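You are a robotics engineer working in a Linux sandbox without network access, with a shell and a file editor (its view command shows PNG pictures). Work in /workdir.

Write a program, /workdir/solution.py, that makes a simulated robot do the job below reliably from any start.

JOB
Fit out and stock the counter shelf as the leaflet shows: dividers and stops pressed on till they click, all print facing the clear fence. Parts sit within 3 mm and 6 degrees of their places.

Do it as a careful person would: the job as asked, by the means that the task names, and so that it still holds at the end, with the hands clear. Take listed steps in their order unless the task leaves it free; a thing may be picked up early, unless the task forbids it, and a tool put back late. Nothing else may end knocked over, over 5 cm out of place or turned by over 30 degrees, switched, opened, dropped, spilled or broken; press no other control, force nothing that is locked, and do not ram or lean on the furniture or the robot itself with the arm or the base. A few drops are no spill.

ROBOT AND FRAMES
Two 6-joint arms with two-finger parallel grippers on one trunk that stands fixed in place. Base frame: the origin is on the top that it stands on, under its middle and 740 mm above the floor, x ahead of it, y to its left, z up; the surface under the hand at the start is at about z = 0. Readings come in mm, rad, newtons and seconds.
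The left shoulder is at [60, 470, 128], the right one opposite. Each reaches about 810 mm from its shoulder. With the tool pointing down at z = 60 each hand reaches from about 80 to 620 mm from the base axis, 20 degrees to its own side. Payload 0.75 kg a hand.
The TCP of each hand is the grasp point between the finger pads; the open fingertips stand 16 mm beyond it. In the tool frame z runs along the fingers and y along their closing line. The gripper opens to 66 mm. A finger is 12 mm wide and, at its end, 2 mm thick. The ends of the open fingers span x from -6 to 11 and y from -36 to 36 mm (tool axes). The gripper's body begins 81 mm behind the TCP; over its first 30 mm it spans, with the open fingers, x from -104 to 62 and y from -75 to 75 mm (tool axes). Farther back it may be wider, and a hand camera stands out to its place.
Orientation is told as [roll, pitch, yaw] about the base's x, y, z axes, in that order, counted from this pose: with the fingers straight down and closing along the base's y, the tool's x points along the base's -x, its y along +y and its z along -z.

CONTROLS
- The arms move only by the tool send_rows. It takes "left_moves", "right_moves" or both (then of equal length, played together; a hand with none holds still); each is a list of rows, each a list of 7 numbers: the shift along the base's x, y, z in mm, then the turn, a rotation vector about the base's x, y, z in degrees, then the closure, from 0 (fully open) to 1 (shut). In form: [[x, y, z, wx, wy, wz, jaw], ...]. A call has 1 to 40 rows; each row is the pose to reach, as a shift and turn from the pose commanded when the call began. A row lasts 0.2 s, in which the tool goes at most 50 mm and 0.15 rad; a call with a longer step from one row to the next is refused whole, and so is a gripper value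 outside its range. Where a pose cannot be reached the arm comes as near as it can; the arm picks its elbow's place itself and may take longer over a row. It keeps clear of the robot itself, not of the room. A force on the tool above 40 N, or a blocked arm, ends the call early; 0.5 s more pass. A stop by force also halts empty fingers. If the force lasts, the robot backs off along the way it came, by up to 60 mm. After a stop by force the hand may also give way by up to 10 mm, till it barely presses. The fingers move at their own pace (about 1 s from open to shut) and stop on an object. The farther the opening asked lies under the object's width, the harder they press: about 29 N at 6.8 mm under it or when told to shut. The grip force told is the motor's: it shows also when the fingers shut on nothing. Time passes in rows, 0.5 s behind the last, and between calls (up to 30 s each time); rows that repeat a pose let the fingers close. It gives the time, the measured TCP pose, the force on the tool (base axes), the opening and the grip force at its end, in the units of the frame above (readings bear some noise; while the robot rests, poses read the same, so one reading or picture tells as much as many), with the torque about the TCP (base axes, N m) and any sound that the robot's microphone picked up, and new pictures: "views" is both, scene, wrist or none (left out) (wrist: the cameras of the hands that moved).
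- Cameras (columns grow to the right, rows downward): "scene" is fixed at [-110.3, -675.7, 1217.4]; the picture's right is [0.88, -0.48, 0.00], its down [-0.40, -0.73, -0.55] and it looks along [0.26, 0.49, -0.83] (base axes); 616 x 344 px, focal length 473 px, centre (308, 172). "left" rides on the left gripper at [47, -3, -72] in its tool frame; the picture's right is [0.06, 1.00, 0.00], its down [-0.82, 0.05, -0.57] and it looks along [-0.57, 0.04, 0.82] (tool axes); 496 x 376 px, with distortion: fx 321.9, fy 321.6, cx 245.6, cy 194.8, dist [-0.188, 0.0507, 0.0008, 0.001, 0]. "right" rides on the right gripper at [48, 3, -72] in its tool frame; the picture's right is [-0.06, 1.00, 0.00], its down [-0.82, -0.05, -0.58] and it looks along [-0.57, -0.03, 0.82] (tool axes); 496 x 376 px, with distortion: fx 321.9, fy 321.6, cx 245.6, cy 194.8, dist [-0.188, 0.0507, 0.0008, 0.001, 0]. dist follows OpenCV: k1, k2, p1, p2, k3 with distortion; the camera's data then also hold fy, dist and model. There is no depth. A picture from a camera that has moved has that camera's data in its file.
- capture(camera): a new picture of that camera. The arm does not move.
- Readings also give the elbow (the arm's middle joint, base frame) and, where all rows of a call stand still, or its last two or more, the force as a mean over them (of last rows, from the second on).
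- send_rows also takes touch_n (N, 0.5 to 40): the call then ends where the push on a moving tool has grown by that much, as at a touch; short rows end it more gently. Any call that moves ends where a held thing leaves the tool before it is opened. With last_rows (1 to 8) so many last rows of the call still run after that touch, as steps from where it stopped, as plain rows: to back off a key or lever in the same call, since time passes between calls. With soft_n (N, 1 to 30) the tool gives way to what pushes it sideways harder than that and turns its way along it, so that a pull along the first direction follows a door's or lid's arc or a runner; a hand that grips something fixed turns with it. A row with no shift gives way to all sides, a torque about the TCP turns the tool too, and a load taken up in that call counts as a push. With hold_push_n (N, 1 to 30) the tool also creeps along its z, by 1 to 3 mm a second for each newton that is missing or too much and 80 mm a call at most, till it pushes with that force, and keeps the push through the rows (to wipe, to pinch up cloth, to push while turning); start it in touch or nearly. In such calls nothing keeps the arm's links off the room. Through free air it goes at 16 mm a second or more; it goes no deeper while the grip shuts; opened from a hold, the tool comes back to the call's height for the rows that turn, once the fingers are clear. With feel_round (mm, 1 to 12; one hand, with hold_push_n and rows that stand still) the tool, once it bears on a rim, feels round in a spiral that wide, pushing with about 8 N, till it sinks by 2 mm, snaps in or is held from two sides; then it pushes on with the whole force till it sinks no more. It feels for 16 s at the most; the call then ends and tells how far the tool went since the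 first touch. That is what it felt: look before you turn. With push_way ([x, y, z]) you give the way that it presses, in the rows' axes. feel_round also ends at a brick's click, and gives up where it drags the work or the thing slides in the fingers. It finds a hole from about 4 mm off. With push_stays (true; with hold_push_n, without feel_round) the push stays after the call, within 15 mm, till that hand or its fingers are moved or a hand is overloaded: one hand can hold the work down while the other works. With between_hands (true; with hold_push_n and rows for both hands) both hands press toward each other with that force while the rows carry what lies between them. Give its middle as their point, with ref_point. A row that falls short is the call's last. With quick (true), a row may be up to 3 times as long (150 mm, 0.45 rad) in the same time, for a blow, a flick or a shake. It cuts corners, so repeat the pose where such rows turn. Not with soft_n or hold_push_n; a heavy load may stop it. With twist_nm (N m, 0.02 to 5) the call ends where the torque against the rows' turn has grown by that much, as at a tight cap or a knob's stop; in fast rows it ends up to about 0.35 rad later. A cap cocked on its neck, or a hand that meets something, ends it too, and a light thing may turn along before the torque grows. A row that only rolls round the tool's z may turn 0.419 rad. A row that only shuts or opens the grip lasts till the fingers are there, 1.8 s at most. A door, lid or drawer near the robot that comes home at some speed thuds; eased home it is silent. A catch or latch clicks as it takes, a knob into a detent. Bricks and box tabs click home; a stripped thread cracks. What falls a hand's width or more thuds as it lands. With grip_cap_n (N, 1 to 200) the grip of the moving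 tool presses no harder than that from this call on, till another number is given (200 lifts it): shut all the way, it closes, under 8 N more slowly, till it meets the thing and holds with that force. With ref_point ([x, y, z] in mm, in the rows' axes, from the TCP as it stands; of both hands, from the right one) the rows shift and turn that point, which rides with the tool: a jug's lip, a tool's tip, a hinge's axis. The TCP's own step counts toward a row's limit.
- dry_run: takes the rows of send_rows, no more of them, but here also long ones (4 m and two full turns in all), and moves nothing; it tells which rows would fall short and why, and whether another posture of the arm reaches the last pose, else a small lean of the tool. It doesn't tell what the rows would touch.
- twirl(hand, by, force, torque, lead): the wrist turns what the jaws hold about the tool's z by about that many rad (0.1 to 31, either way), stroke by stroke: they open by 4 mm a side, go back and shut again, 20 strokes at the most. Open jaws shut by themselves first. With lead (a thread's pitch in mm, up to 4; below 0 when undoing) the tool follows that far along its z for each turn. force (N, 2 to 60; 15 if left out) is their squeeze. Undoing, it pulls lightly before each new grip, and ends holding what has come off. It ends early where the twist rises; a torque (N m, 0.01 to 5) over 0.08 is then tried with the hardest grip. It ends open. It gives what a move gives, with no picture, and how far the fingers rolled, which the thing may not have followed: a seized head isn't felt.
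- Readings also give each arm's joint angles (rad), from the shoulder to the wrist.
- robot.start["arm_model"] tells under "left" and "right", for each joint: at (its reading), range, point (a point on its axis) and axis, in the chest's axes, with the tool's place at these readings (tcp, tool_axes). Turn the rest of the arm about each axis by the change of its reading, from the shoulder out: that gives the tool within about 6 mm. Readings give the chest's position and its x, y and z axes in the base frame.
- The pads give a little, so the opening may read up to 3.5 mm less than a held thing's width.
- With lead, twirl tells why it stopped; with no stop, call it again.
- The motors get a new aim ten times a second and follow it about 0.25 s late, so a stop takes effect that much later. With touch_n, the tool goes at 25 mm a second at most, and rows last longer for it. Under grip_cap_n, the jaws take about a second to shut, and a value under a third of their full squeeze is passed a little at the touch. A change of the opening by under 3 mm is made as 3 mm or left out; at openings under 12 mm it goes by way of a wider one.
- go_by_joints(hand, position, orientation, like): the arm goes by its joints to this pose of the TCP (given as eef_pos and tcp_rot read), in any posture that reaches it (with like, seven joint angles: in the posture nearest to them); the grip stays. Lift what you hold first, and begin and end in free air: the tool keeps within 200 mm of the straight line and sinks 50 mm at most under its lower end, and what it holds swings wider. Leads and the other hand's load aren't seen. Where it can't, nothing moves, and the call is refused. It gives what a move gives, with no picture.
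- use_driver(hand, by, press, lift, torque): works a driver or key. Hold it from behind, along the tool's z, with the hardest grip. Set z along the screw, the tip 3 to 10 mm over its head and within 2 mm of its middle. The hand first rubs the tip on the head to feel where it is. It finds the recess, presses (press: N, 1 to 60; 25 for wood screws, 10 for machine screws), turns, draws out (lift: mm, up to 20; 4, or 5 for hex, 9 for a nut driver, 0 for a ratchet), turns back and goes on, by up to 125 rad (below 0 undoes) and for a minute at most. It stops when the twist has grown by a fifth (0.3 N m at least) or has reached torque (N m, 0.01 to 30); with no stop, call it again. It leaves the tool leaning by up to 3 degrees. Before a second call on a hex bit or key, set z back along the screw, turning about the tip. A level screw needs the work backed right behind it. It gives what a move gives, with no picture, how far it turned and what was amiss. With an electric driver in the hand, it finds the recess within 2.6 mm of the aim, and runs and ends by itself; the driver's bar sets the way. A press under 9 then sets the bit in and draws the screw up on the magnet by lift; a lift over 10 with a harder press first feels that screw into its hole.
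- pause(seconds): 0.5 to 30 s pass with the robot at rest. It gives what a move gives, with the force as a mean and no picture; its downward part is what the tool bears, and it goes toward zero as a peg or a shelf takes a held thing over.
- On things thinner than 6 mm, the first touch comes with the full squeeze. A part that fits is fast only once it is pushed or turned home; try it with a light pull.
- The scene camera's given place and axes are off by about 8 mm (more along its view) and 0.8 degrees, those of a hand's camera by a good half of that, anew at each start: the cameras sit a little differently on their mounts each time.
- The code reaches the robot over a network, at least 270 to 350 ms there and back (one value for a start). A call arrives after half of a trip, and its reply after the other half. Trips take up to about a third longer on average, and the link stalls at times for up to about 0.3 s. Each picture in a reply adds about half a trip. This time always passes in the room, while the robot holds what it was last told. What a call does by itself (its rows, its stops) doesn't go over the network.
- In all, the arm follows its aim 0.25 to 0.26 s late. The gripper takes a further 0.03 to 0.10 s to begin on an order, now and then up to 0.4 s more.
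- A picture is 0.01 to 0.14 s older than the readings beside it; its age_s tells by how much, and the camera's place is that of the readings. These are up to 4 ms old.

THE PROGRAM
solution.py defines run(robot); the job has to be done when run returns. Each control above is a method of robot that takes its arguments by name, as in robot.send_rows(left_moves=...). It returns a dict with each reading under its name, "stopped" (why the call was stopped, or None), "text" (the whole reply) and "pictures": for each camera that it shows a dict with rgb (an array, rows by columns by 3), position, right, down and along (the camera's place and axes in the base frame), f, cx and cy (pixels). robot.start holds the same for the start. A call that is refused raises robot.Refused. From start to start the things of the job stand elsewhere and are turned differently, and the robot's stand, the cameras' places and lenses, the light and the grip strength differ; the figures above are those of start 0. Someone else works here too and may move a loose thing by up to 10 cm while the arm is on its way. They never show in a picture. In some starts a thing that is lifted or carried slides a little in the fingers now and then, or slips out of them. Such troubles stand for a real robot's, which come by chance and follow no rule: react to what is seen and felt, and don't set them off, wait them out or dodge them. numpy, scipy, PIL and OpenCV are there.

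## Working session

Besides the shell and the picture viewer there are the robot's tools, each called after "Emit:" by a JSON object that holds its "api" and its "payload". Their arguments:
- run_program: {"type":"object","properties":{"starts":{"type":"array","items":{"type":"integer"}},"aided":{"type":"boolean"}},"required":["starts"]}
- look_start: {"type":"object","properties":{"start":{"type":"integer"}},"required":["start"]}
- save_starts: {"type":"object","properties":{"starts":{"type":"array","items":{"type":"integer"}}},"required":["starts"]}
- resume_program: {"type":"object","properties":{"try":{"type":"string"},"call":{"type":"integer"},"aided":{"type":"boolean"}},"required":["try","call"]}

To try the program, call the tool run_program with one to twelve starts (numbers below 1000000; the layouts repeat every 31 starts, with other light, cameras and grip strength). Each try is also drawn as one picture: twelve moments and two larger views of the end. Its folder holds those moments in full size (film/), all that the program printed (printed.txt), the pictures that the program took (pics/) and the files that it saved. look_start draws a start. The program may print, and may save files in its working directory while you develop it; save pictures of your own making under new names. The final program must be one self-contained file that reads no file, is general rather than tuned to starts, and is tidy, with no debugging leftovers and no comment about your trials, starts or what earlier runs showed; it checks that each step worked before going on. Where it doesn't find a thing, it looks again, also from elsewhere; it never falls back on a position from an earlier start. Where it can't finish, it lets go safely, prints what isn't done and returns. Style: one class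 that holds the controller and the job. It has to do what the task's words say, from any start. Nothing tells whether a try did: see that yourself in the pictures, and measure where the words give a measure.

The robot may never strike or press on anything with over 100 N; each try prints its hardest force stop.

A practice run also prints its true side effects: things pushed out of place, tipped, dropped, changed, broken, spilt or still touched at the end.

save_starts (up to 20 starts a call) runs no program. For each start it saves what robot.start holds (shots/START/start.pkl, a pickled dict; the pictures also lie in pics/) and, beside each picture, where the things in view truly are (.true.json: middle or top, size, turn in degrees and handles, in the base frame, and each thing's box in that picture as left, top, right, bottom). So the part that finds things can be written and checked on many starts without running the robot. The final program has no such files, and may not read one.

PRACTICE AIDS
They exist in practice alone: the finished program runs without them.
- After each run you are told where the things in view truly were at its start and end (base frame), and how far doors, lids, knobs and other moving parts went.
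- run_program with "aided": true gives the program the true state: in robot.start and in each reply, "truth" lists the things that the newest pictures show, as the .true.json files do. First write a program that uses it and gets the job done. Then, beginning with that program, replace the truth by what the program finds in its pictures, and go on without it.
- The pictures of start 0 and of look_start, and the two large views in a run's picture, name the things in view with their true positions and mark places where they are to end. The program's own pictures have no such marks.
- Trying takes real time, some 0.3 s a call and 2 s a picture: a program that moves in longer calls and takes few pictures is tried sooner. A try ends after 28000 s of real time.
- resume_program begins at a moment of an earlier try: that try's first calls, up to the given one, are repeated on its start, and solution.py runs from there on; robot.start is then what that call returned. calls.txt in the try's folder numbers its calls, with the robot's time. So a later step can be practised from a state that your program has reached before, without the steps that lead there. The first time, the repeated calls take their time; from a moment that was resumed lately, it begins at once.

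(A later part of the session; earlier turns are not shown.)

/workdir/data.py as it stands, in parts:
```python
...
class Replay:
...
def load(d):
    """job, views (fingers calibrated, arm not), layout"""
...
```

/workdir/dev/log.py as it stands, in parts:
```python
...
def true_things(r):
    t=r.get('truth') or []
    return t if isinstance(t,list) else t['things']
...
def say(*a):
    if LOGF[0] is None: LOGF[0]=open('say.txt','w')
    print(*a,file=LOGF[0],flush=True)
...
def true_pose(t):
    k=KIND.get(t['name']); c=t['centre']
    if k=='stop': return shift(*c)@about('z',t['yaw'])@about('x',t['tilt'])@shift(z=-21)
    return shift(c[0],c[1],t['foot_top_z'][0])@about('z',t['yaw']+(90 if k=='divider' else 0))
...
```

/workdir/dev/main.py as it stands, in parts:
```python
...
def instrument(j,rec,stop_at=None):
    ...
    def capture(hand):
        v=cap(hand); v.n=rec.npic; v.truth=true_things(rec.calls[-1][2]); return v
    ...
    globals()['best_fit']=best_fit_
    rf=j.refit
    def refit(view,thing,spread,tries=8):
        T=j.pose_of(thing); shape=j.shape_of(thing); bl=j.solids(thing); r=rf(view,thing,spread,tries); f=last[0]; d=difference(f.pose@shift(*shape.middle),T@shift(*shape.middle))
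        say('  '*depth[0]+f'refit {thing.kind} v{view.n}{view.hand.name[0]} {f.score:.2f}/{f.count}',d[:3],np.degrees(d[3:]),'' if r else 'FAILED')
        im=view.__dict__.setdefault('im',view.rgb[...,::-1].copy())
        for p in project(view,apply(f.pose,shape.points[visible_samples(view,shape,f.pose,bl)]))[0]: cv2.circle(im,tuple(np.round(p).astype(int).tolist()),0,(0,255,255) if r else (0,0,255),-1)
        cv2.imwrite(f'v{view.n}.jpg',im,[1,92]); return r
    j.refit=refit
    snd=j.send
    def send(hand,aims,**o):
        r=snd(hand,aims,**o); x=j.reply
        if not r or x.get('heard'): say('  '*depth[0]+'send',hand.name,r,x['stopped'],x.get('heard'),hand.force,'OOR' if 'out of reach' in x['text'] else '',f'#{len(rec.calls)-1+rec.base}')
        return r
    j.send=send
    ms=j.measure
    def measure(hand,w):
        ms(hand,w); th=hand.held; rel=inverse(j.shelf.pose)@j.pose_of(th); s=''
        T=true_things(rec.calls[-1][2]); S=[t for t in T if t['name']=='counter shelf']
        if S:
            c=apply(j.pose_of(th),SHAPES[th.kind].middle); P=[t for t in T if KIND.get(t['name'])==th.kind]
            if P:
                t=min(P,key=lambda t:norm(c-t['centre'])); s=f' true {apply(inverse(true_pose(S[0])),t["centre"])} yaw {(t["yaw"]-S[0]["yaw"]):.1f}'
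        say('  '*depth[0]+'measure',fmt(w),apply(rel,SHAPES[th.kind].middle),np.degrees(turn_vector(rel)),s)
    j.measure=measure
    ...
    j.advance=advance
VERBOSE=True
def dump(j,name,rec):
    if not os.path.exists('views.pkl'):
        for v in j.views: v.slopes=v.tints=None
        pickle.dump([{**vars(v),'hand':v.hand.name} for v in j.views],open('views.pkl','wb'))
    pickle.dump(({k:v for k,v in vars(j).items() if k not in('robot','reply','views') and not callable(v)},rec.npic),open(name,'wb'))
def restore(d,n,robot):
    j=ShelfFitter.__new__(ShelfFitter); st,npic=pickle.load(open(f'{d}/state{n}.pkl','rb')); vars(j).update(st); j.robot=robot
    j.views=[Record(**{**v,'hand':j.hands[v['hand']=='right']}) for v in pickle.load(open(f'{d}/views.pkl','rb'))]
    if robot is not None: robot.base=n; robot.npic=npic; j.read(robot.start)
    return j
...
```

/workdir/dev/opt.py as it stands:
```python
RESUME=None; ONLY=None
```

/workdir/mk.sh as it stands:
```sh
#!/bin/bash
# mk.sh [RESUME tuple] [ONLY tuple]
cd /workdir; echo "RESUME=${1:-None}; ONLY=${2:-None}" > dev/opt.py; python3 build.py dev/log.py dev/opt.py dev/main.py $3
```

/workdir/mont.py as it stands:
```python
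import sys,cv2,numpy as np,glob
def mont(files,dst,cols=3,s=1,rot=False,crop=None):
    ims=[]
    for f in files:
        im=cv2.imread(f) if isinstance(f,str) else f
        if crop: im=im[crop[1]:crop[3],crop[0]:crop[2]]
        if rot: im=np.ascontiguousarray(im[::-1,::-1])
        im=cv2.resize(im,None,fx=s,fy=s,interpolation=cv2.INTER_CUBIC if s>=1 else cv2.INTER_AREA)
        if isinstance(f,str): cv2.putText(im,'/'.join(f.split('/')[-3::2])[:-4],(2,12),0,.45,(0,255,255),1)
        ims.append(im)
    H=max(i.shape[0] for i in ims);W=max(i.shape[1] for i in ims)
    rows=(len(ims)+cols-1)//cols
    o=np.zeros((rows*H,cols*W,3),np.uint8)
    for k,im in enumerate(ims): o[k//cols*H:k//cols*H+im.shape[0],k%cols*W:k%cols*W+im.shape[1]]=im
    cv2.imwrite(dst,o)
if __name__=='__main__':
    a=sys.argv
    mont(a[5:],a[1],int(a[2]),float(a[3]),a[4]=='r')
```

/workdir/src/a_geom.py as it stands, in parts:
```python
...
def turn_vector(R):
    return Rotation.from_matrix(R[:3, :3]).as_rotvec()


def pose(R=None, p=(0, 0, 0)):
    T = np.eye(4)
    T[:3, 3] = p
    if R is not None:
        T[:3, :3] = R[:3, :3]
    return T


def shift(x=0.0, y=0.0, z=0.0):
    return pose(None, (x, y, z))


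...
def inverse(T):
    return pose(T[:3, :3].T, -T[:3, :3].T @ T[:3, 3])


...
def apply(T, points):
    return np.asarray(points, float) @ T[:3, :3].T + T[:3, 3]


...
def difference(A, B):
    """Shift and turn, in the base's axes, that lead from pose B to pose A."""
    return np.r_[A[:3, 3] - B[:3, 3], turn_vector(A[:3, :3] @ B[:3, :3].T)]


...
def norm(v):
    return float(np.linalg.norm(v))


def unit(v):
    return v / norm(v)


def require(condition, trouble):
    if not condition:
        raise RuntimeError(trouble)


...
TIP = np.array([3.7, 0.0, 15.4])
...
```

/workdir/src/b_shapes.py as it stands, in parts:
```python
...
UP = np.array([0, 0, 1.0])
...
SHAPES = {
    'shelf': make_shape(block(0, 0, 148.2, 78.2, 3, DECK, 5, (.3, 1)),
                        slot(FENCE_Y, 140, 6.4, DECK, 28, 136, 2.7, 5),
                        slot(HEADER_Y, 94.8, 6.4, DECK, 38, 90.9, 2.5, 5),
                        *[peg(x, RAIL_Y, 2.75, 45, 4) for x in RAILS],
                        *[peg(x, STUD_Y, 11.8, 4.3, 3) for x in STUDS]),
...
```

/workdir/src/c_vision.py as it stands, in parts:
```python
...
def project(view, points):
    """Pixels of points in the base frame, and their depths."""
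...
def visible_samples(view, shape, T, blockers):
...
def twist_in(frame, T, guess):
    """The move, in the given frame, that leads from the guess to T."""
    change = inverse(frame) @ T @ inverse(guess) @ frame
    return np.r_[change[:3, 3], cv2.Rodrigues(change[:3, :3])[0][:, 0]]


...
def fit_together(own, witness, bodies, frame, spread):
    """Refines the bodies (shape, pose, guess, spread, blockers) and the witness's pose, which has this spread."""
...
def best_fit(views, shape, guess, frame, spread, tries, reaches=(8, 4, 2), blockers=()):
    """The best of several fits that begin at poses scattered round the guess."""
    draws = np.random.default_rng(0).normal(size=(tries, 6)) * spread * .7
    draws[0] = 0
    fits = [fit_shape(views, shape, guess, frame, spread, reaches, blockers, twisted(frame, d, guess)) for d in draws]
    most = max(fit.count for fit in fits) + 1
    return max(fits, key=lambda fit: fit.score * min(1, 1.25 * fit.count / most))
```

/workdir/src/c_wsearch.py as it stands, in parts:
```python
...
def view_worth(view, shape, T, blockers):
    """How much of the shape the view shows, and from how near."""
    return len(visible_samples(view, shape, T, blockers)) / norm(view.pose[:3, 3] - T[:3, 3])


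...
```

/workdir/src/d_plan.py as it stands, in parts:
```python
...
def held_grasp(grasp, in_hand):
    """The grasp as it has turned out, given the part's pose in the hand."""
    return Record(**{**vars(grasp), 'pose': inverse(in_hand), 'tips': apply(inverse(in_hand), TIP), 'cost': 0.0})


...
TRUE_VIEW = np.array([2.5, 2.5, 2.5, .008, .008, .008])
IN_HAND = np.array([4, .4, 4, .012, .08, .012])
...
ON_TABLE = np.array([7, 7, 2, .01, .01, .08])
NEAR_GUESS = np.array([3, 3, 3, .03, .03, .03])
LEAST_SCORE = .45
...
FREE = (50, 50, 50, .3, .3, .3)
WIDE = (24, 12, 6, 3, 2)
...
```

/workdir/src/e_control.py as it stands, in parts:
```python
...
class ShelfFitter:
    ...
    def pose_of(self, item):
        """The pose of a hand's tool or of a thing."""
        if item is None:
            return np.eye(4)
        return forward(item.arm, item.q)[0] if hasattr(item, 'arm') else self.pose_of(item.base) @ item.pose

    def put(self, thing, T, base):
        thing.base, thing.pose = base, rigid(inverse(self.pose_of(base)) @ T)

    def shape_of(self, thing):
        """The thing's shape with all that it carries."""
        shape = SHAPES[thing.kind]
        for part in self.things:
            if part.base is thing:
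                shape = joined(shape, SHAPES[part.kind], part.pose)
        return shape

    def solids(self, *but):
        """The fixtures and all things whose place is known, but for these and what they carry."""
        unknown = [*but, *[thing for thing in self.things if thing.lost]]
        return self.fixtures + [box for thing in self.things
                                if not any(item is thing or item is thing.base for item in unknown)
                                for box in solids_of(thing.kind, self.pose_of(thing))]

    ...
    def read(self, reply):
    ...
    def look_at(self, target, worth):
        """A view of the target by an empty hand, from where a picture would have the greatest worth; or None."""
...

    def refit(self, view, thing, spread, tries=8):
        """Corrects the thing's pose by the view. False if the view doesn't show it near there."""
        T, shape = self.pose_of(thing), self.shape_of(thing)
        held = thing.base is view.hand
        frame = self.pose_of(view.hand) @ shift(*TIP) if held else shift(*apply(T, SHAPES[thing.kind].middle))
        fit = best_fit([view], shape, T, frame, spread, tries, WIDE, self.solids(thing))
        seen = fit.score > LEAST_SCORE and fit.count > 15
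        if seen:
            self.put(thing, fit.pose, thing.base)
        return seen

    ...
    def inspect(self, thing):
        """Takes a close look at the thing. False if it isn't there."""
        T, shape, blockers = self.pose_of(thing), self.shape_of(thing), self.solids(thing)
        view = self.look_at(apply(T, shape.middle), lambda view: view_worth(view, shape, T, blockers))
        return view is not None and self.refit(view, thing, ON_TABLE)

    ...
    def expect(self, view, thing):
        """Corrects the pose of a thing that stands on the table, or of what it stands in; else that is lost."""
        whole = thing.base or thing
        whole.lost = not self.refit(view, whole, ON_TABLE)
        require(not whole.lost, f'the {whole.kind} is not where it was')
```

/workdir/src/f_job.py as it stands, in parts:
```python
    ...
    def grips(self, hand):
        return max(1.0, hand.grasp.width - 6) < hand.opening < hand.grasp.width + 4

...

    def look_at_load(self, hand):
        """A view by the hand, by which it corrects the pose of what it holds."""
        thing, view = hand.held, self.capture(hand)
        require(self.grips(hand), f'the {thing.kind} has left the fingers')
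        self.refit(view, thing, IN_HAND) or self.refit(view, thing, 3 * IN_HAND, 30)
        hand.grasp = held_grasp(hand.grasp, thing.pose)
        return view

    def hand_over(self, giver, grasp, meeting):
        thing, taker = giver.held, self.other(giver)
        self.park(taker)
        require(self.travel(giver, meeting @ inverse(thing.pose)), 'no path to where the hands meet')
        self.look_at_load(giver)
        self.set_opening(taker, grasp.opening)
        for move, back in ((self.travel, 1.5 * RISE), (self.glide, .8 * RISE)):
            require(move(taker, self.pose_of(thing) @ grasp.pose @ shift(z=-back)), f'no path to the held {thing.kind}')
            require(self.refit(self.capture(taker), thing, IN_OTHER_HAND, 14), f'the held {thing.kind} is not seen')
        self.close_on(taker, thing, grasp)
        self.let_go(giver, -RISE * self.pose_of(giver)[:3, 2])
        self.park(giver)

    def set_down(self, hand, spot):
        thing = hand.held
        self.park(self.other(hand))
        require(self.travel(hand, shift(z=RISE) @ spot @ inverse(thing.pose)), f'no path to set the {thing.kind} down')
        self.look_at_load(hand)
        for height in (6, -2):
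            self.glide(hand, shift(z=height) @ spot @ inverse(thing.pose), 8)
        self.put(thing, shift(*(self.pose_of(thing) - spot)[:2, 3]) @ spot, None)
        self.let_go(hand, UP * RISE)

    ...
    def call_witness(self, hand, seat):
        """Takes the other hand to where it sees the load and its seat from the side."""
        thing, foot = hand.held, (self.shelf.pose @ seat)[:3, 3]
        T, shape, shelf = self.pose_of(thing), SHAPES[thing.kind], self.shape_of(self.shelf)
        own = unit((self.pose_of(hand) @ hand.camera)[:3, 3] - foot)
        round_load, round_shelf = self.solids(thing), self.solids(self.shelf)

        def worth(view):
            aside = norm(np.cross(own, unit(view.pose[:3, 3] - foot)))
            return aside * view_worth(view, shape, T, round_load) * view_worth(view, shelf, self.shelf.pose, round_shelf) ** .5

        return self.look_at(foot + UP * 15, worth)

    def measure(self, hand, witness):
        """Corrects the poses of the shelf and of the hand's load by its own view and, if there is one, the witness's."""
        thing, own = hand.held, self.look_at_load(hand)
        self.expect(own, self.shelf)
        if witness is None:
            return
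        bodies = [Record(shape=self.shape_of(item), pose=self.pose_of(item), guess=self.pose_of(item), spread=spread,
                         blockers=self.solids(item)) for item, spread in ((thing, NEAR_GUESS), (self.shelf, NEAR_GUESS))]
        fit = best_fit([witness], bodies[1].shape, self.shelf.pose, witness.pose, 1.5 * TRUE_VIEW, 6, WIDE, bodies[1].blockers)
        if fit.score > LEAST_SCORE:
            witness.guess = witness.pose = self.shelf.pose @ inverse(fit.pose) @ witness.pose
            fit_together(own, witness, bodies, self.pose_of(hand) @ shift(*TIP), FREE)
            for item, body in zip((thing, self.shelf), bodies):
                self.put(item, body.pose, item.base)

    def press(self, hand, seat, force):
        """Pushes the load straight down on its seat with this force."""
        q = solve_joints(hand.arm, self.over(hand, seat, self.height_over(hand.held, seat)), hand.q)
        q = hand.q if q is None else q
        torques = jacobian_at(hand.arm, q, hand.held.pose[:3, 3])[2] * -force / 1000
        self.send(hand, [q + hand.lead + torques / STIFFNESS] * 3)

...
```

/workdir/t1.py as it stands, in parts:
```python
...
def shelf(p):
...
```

View /workdir/v/m.png

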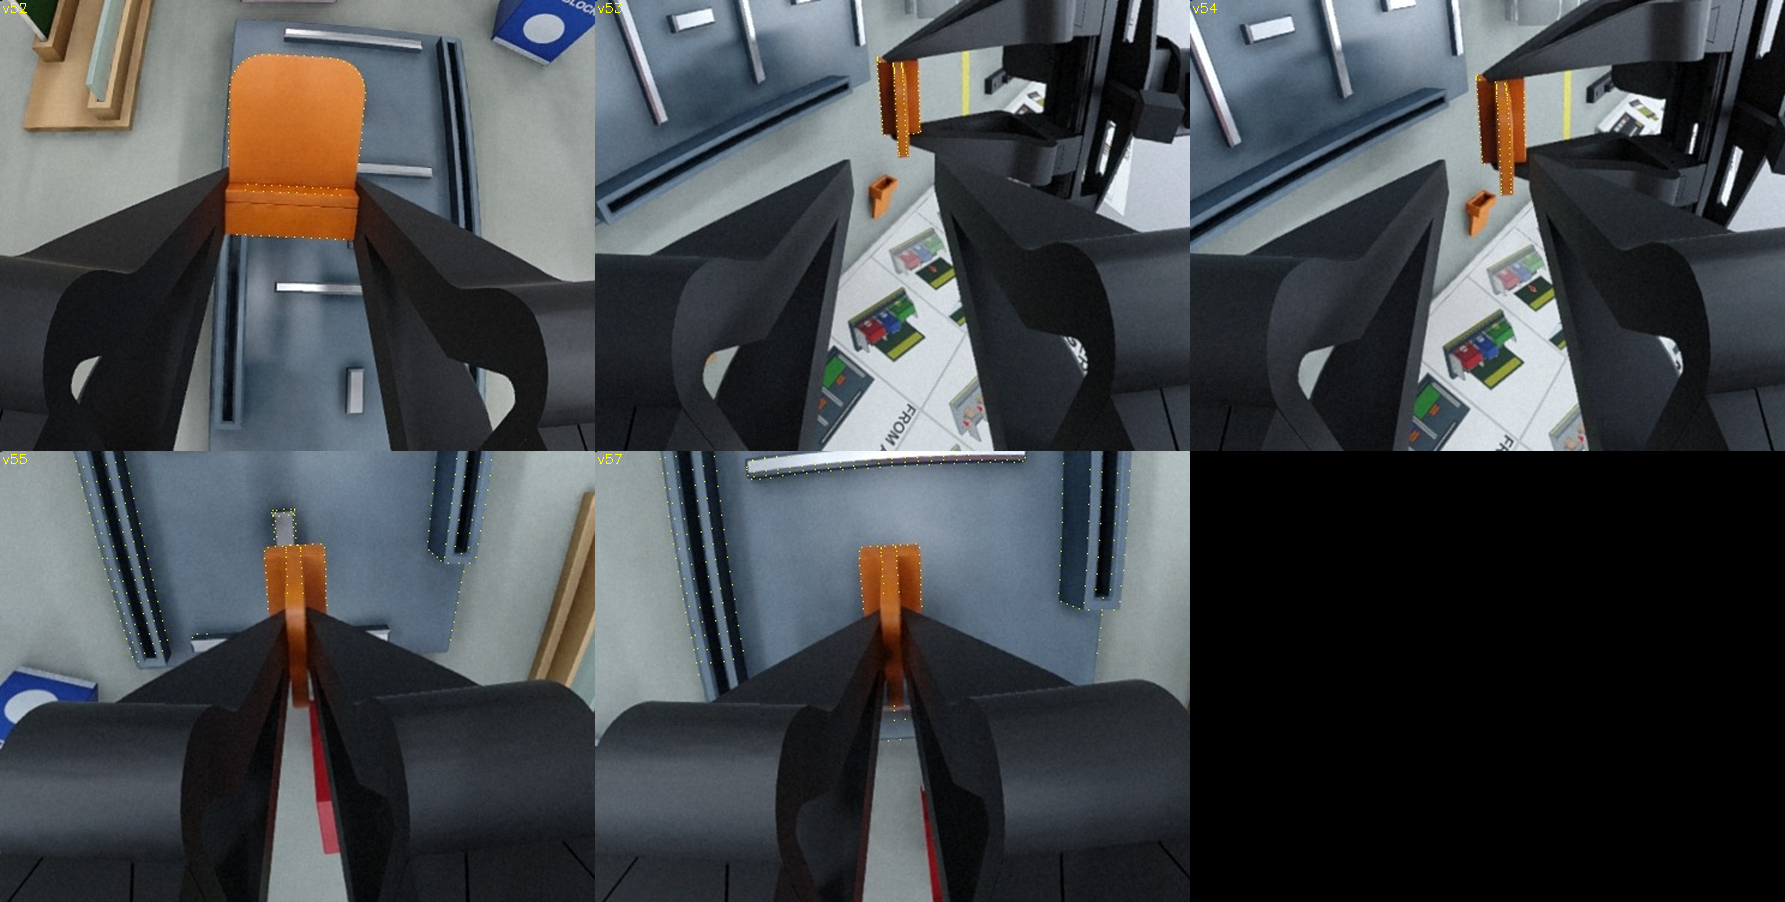

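```bash
cd /workdir && python3 - <<'EOF'
s=open('dev/main.py').read()
s=s.replace("""        ms(hand,w); th=hand.held;""","""        dump(j,f'm{rec.npic+1}.pkl',rec) if KEEP else 0
        ms(hand,w); th=hand.held;""")
s=s.replace("""        say('  '*depth[0]+'measure'""","""        if w is not None:
            im=w.rgb[...,::-1].copy()
            for it in (th,j.shelf):
                sh=j.shape_of(it); Tt=j.pose_of(it)
                for p in project(w,apply(Tt,sh.points[visible_samples(w,sh,Tt,j.solids(it))]))[0]: cv2.circle(im,tuple(np.round(p).astype(int).tolist()),0,(0,255,255),-1)
            cv2.imwrite(f'v{w.n}.jpg',im,[1,92])
        say('  '*depth[0]+'measure'""").replace("VERBOSE=True","VERBOSE=True; KEEP=True")
open('dev/main.py','w').write(s)
EOF
cat > off.py <<'EOF'
exec(open('data.py').read())
exec(open('dev/log.py').read()); RESUME=ONLY=None; exec(open('dev/main.py').read())
def calls(d): return pickle.load(open(f'runs/{d}/log.pkl','rb'))
def view_of(j,C,n,base=0):
    """the view with picture number n; j's readings are set to that moment"""
    k=base
    for name,kw,r in C[1:]:
        if name=='send_rows': j.read(r)
        if name=='capture':
            k+=1
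            if k==n:
                j.robot=Replay(None); j.robot.next=r; v=ShelfFitter.capture(j,j.hands[kw['camera']=='right']); v.n=n; v.truth=true_things(r); return v
def crop(v,items,centre,r=45,s=6):
    im=cv2.resize(v.rgb[...,::-1],None,fx=s,fy=s,interpolation=cv2.INTER_CUBIC)
    for sh,T,bl in items:
        for p in project(v,apply(T,sh.points[visible_samples(v,sh,T,bl)]))[0]: cv2.circle(im,tuple(np.round((p+.5)*s-.5).astype(int).tolist()),1,(0,255,255),-1)
    c=project(v,np.array(centre,float))[0]; x,y=np.clip(c-r,0,(496-2*r,376-2*r)).astype(int)
    return im[y*s:(y+2*r)*s,x*s:(x+2*r)*s]
EOF
cat > u1.py <<'EOF'
exec(open('off.py').read())
d='025_start4'; C=calls(d); j=restore('runs/'+d,197,None); R=j.hands[1]; th=R.held; ims=[]
for nw,no in ((56,57),(58,59),(70,71)):
    w=view_of(j,C,nw); o=view_of(j,C,no)
    S=j.shape_of(j.shelf)
    f=best_fit([o],S,j.shelf.pose,j.shelf.pose,ON_TABLE,8,WIDE,j.solids(j.shelf)); Ts=f.pose
    f=best_fit([w],S,Ts,w.pose,1.5*TRUE_VIEW,8,WIDE,j.solids(j.shelf)); print('wit',f.score,f.count,twist_in(w.pose,f.pose,Ts)*[1,1,1,57,57,57]); w.pose=Ts@inverse(f.pose)@w.pose
    T=j.pose_of(th); fr=j.pose_of(R)@shift(*TIP); sh=SHAPES['stop']
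    tr=[t for t in o.truth if t['name']=='back stop' and t['centre'][2]>20][0]; tS=true_pose([t for t in o.truth if t['name']=='counter shelf'][0]); print('true',apply(inverse(tS),tr['centre']),tr.get('tilt'))
    for V in ([o],[w],[o,w]):
        f=best_fit(V,sh,T,fr,IN_HAND*[1,5,1,1,2,1],30,WIDE,j.solids(th)); rel=inverse(Ts)@f.pose
        print(len(V),f'{f.score:.2f}',f.count,apply(rel,sh.middle),np.degrees(turn_vector(rel)))
    if nw!=58: ims+=[crop(v,[(sh,f.pose,[]),(S,Ts,[])],apply(f.pose,sh.middle),r,s) for v,r,s in ((o,90,3),(w,45,6))]
mont(ims,'v/m.png',4,.9)
EOF
python3 u1.py
```

```text
wit 0.6857290596557774 540 [ 1.4 -0.9 -2.   0.3 -0.2 -0. ]
true [93. -1. 53.] 14
1 0.65 40 [88.7  0.2 57.5] [-0.5 -2.6  0.1]
1 0.65 141 [94.6  0.4 55. ] [ 0.5 13.6  0.4]
2 0.51 187 [93.7  0.4 56.9] [-0.5  5.   0.4]
wit 0.6915118130137293 512 [ 2.3 -1.3 -2.5 -0.  -0.3  0.1]
true [94.  1. 43.] 11
1 0.68 38 [89.8  1.3 47.4] [ 0.1 -4.   0.1]
1 0.58 136 [92.9  1.7 47. ] [0.5 2.  0.3]
2 0.49 192 [90.4  1.6 48.1] [ 0.5 -0.6 -0.1]
wit 0.7299330275695952 901 [ 1.9 -1.3  1.6  0.3 -0.2 -0.2]
true [-77.   1.  51.] 5
1 0.66 32 [-79.1   2.   55.1] [ 0.1 -4.   0. ]
1 0.72 130 [-76.9   1.9  51.3] [ 0.1  4.7 -0.6]
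2 0.66 175 [-77.1   2.   51.5] [-0.   4.4 -0.5]
```

View /workdir/v/m.png

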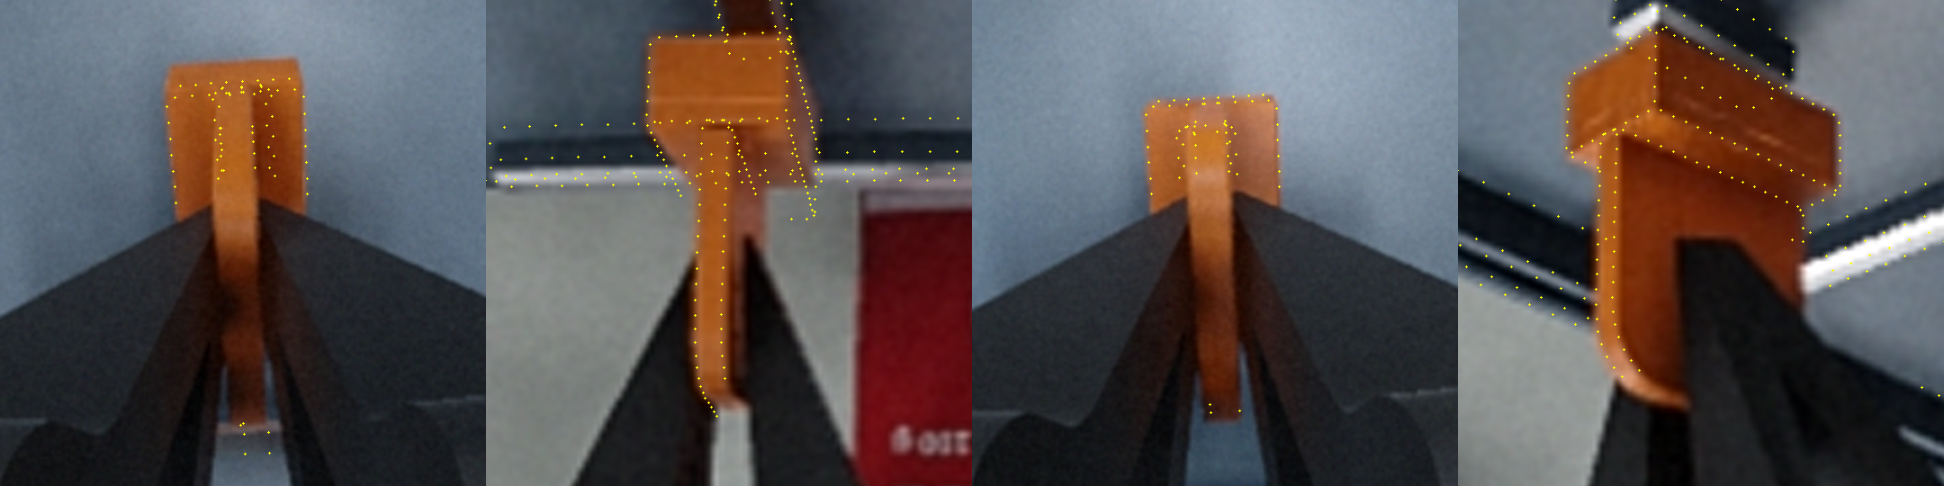

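```bash
cd /workdir && cat > ed.py <<'EOF'
def sub(path, old, new):
    path='/workdir/'+path; s=open(path).read(); assert s.count(old)>=1, (path, old); open(path,'w').write(s.replace(old,new,1))
def between(path, a, b, new):
    path='/workdir/'+path; s=open(path).read(); i=s.index(a); k=s.index(b,i) if b else len(s); open(path,'w').write(s[:i]+new+s[k:])
EOF
python3 - <<'EOF'
exec(open('/workdir/ed.py').read())
sub('src/c_vision.py','''    return max(fits, key=lambda fit: fit.score * min(1, 1.25 * fit.count / most))''','''    return max(fits, key=lambda fit: fit.score * min(1, 1.25 * fit.count / most)
               - norm(twist_in(frame, fit.pose, guess) / spread) ** 2 / (most + 40))''')
sub('src/e_control.py','''    def refit(self, view, thing, spread, tries=8):
        """Corrects the thing's pose by the view. False if the view doesn't show it near there."""
        T, shape = self.pose_of(thing), self.shape_of(thing)
        held = thing.base is view.hand
        frame = self.pose_of(view.hand) @ shift(*TIP) if held else shift(*apply(T, SHAPES[thing.kind].middle))
        fit = best_fit([view], shape''','''    def refit(self, views, thing, spread, tries=8):
        """Corrects the thing's pose by the views. False if they don't show it near there."""
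        T, shape = self.pose_of(thing), self.shape_of(thing)
        held = thing.base is views[0].hand
        frame = self.pose_of(thing.base) @ shift(*TIP) if held else shift(*apply(T, SHAPES[thing.kind].middle))
        fit = best_fit(views, shape''')
sub('src/e_control.py','self.refit(view, thing, ON_TABLE)','self.refit([view], thing, ON_TABLE)')
sub('src/e_control.py','self.refit(view, whole, ON_TABLE)','self.refit([view], whole, ON_TABLE)')
sub('src/f_job.py','self.refit(self.capture(taker), thing','self.refit([self.capture(taker)], thing')
between('src/f_job.py','    def look_at_load(','    def hand_over','''    def look_at_load(self, hand, views):
        """Corrects the pose of what the hand holds by these views, the first of which is its own."""
        thing = hand.held
        require(self.grips(hand), f'the {thing.kind} has left the fingers')
        self.refit(views, thing, IN_HAND, 12) or self.refit(views, thing, IN_HAND * (3, 1, 3, 1, 3, 1), 40)
        hand.grasp = held_grasp(hand.grasp, thing.pose)

''')
sub('src/f_job.py','self.look_at_load(giver)','self.look_at_load(giver, [self.capture(giver)])')
sub('src/f_job.py','''        self.look_at_load(hand)
        for height''','''        self.look_at_load(hand, [self.capture(hand)])
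        for height''')
between('src/f_job.py','        own = unit((self.pose_of(hand)','    def press(','''        round_load, round_shelf = self.solids(thing), self.solids(self.shelf)

        def worth(view):
            aside = .1 + abs(T[:3, 1] @ unit(view.pose[:3, 3] - foot))
            return aside ** 2 * view_worth(view, shape, T, round_load) * view_worth(view, shelf, self.shelf.pose, round_shelf) ** .5

        return self.look_at(foot + UP * 15, worth)

    def measure(self, hand, witness):
        """Corrects the poses of the shelf and of the hand's load by its own view and, if there is one, the witness's."""
        own, items = self.capture(hand), (hand.held, self.shelf)
        self.expect(own, self.shelf)
        fit = witness and best_fit([witness], self.shape_of(self.shelf), self.shelf.pose, witness.pose,
                                   1.5 * TRUE_VIEW, 6, WIDE, self.solids(self.shelf))
        if not fit or fit.score < LEAST_SCORE:
            return self.look_at_load(hand, [own])
        witness.guess = witness.pose = self.shelf.pose @ inverse(fit.pose) @ witness.pose
        self.look_at_load(hand, [own, witness])
        bodies = [Record(shape=self.shape_of(item), pose=self.pose_of(item), guess=self.pose_of(item), spread=spread,
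                         blockers=self.solids(item)) for item, spread in zip(items, (IN_HAND, NEAR_GUESS))]
        fit_together(own, witness, bodies, self.pose_of(hand) @ shift(*TIP), FREE)
        for item, body in zip(items, bodies):
            self.put(item, body.pose, item.base)

''')
between('dev/main.py','    def refit(view,thing','    j.refit=refit','''    def refit(views,thing,spread,tries=8):
        view=views[0]; T=j.pose_of(thing); shape=j.shape_of(thing); bl=j.solids(thing); r=rf(views,thing,spread,tries); f=last[0]; d=difference(f.pose@shift(*shape.middle),T@shift(*shape.middle))
        if VERBOSE or not r: say('  '*depth[0]+f'refit {thing.kind} v{view.n}{view.hand.name[0]} {f.score:.2f}/{f.count}',d[:3],np.degrees(d[3:]),'' if r else 'FAILED')
        im=view.__dict__.setdefault('im',view.rgb[...,::-1].copy())
        for p in project(view,apply(f.pose,shape.points[visible_samples(view,shape,f.pose,bl)]))[0]: cv2.circle(im,tuple(np.round(p).astype(int).tolist()),0,(0,255,255) if r else (0,0,255),-1)
        cv2.imwrite(f'v{view.n}.jpg',im,[1,92]); return r
''')
sub('dev/main.py','''yaw {(t["yaw"]-S[0]["yaw"]):.1f}\'''','''yaw {(t["yaw"]-S[0]["yaw"]):.0f} tilt {t.get("tilt")}\'''')
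EOF
./mk.sh "('025_start4',106)"
```

```text
1839 lines
```

Emit:
{"api": "resume_program", "payload": {"try": "025_start4", "call": 106, "aided": true}}

```text
start 4: the program ran to its end; ended at 1385 s after 610 calls; force stops 0; side effects: none; picture: runs/026_start4/film.png
truly, at the start (base frame, mm): counter shelf middle [260.0, 0.0, 19.0], turned -90.0 degrees; front fence middle [414.0, -216.0, 25.0], turned -90.0 degrees; header board middle [462.0, -216.0, 76.0], turned -90.0 degrees; dish bar pack middle [346.0, -312.0, 34.0], turned 113.0 degrees; freshener pack middle [116.0, -179.0, 45.0], turned 161.0 degrees; rose soap pack middle [304.0, -202.0, 38.0], turned -175.0 degrees; lane divider middle [161.0, 215.0, 28.0], turned -88.0 degrees; lane divider middle [244.0, 253.0, 28.0], turned -92.0 degrees; lane divider middle [242.0, 304.0, 28.0], turned -96.0 degrees; lane divider middle [247.0, 383.0, 28.0], turned -81.0 degrees; back stop middle [470.0, 159.0, 6.0], turned 87.0 degrees; back stop middle [97.0, 264.0, 6.0], turned 84.0 degrees; back stop middle [385.0, 183.0, 6.0], turned -145.0 degrees; panel holder middle [438.0, -216.0, 13.0], turned -90.0 degrees; counter shelf leaflet middle [612.0, 118.0, 133.0], turned -91.0 degrees; figure three tile middle [345.0, 493.0, 35.0], turned -90.0 degrees
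truly, at the end (base frame, mm): counter shelf middle [260.0, 0.0, 19.0], turned -90.0 degrees; front fence middle [196.0, 0.0, 35.0], turned 90.0 degrees; header board middle [326.0, -1.0, 86.0], turned -90.0 degrees; dish bar pack middle [227.0, 79.0, 52.0], turned -90.0 degrees; freshener pack middle [226.0, -10.0, 63.0], turned -90.0 degrees; rose soap pack middle [226.0, -89.0, 56.0], turned -90.0 degrees; lane divider middle [260.0, -133.0, 46.0], turned 90.0 degrees; lane divider middle [260.0, -44.0, 46.0], turned 90.0 degrees; lane divider middle [260.0, 133.0, 46.0], turned 90.0 degrees; lane divider middle [260.0, 24.0, 46.0], turned -90.0 degrees; back stop middle [261.0, 79.0, 39.0], turned -89.0 degrees; figure one tile middle [345.0, 541.0, 35.0], turned -90.0 degrees; figure three tile middle [345.0, 493.0, 35.0], turned -90.0 degrees; figure four tile middle [275.0, 517.0, 35.0], turned -90.0 degrees; figure nine tile middle [345.0, 589.0, 35.0], turned -90.0 degrees; figure five tile middle [275.0, 565.0, 35.0], turned -90.0 degrees
Trouble: the stop does not go in.
```

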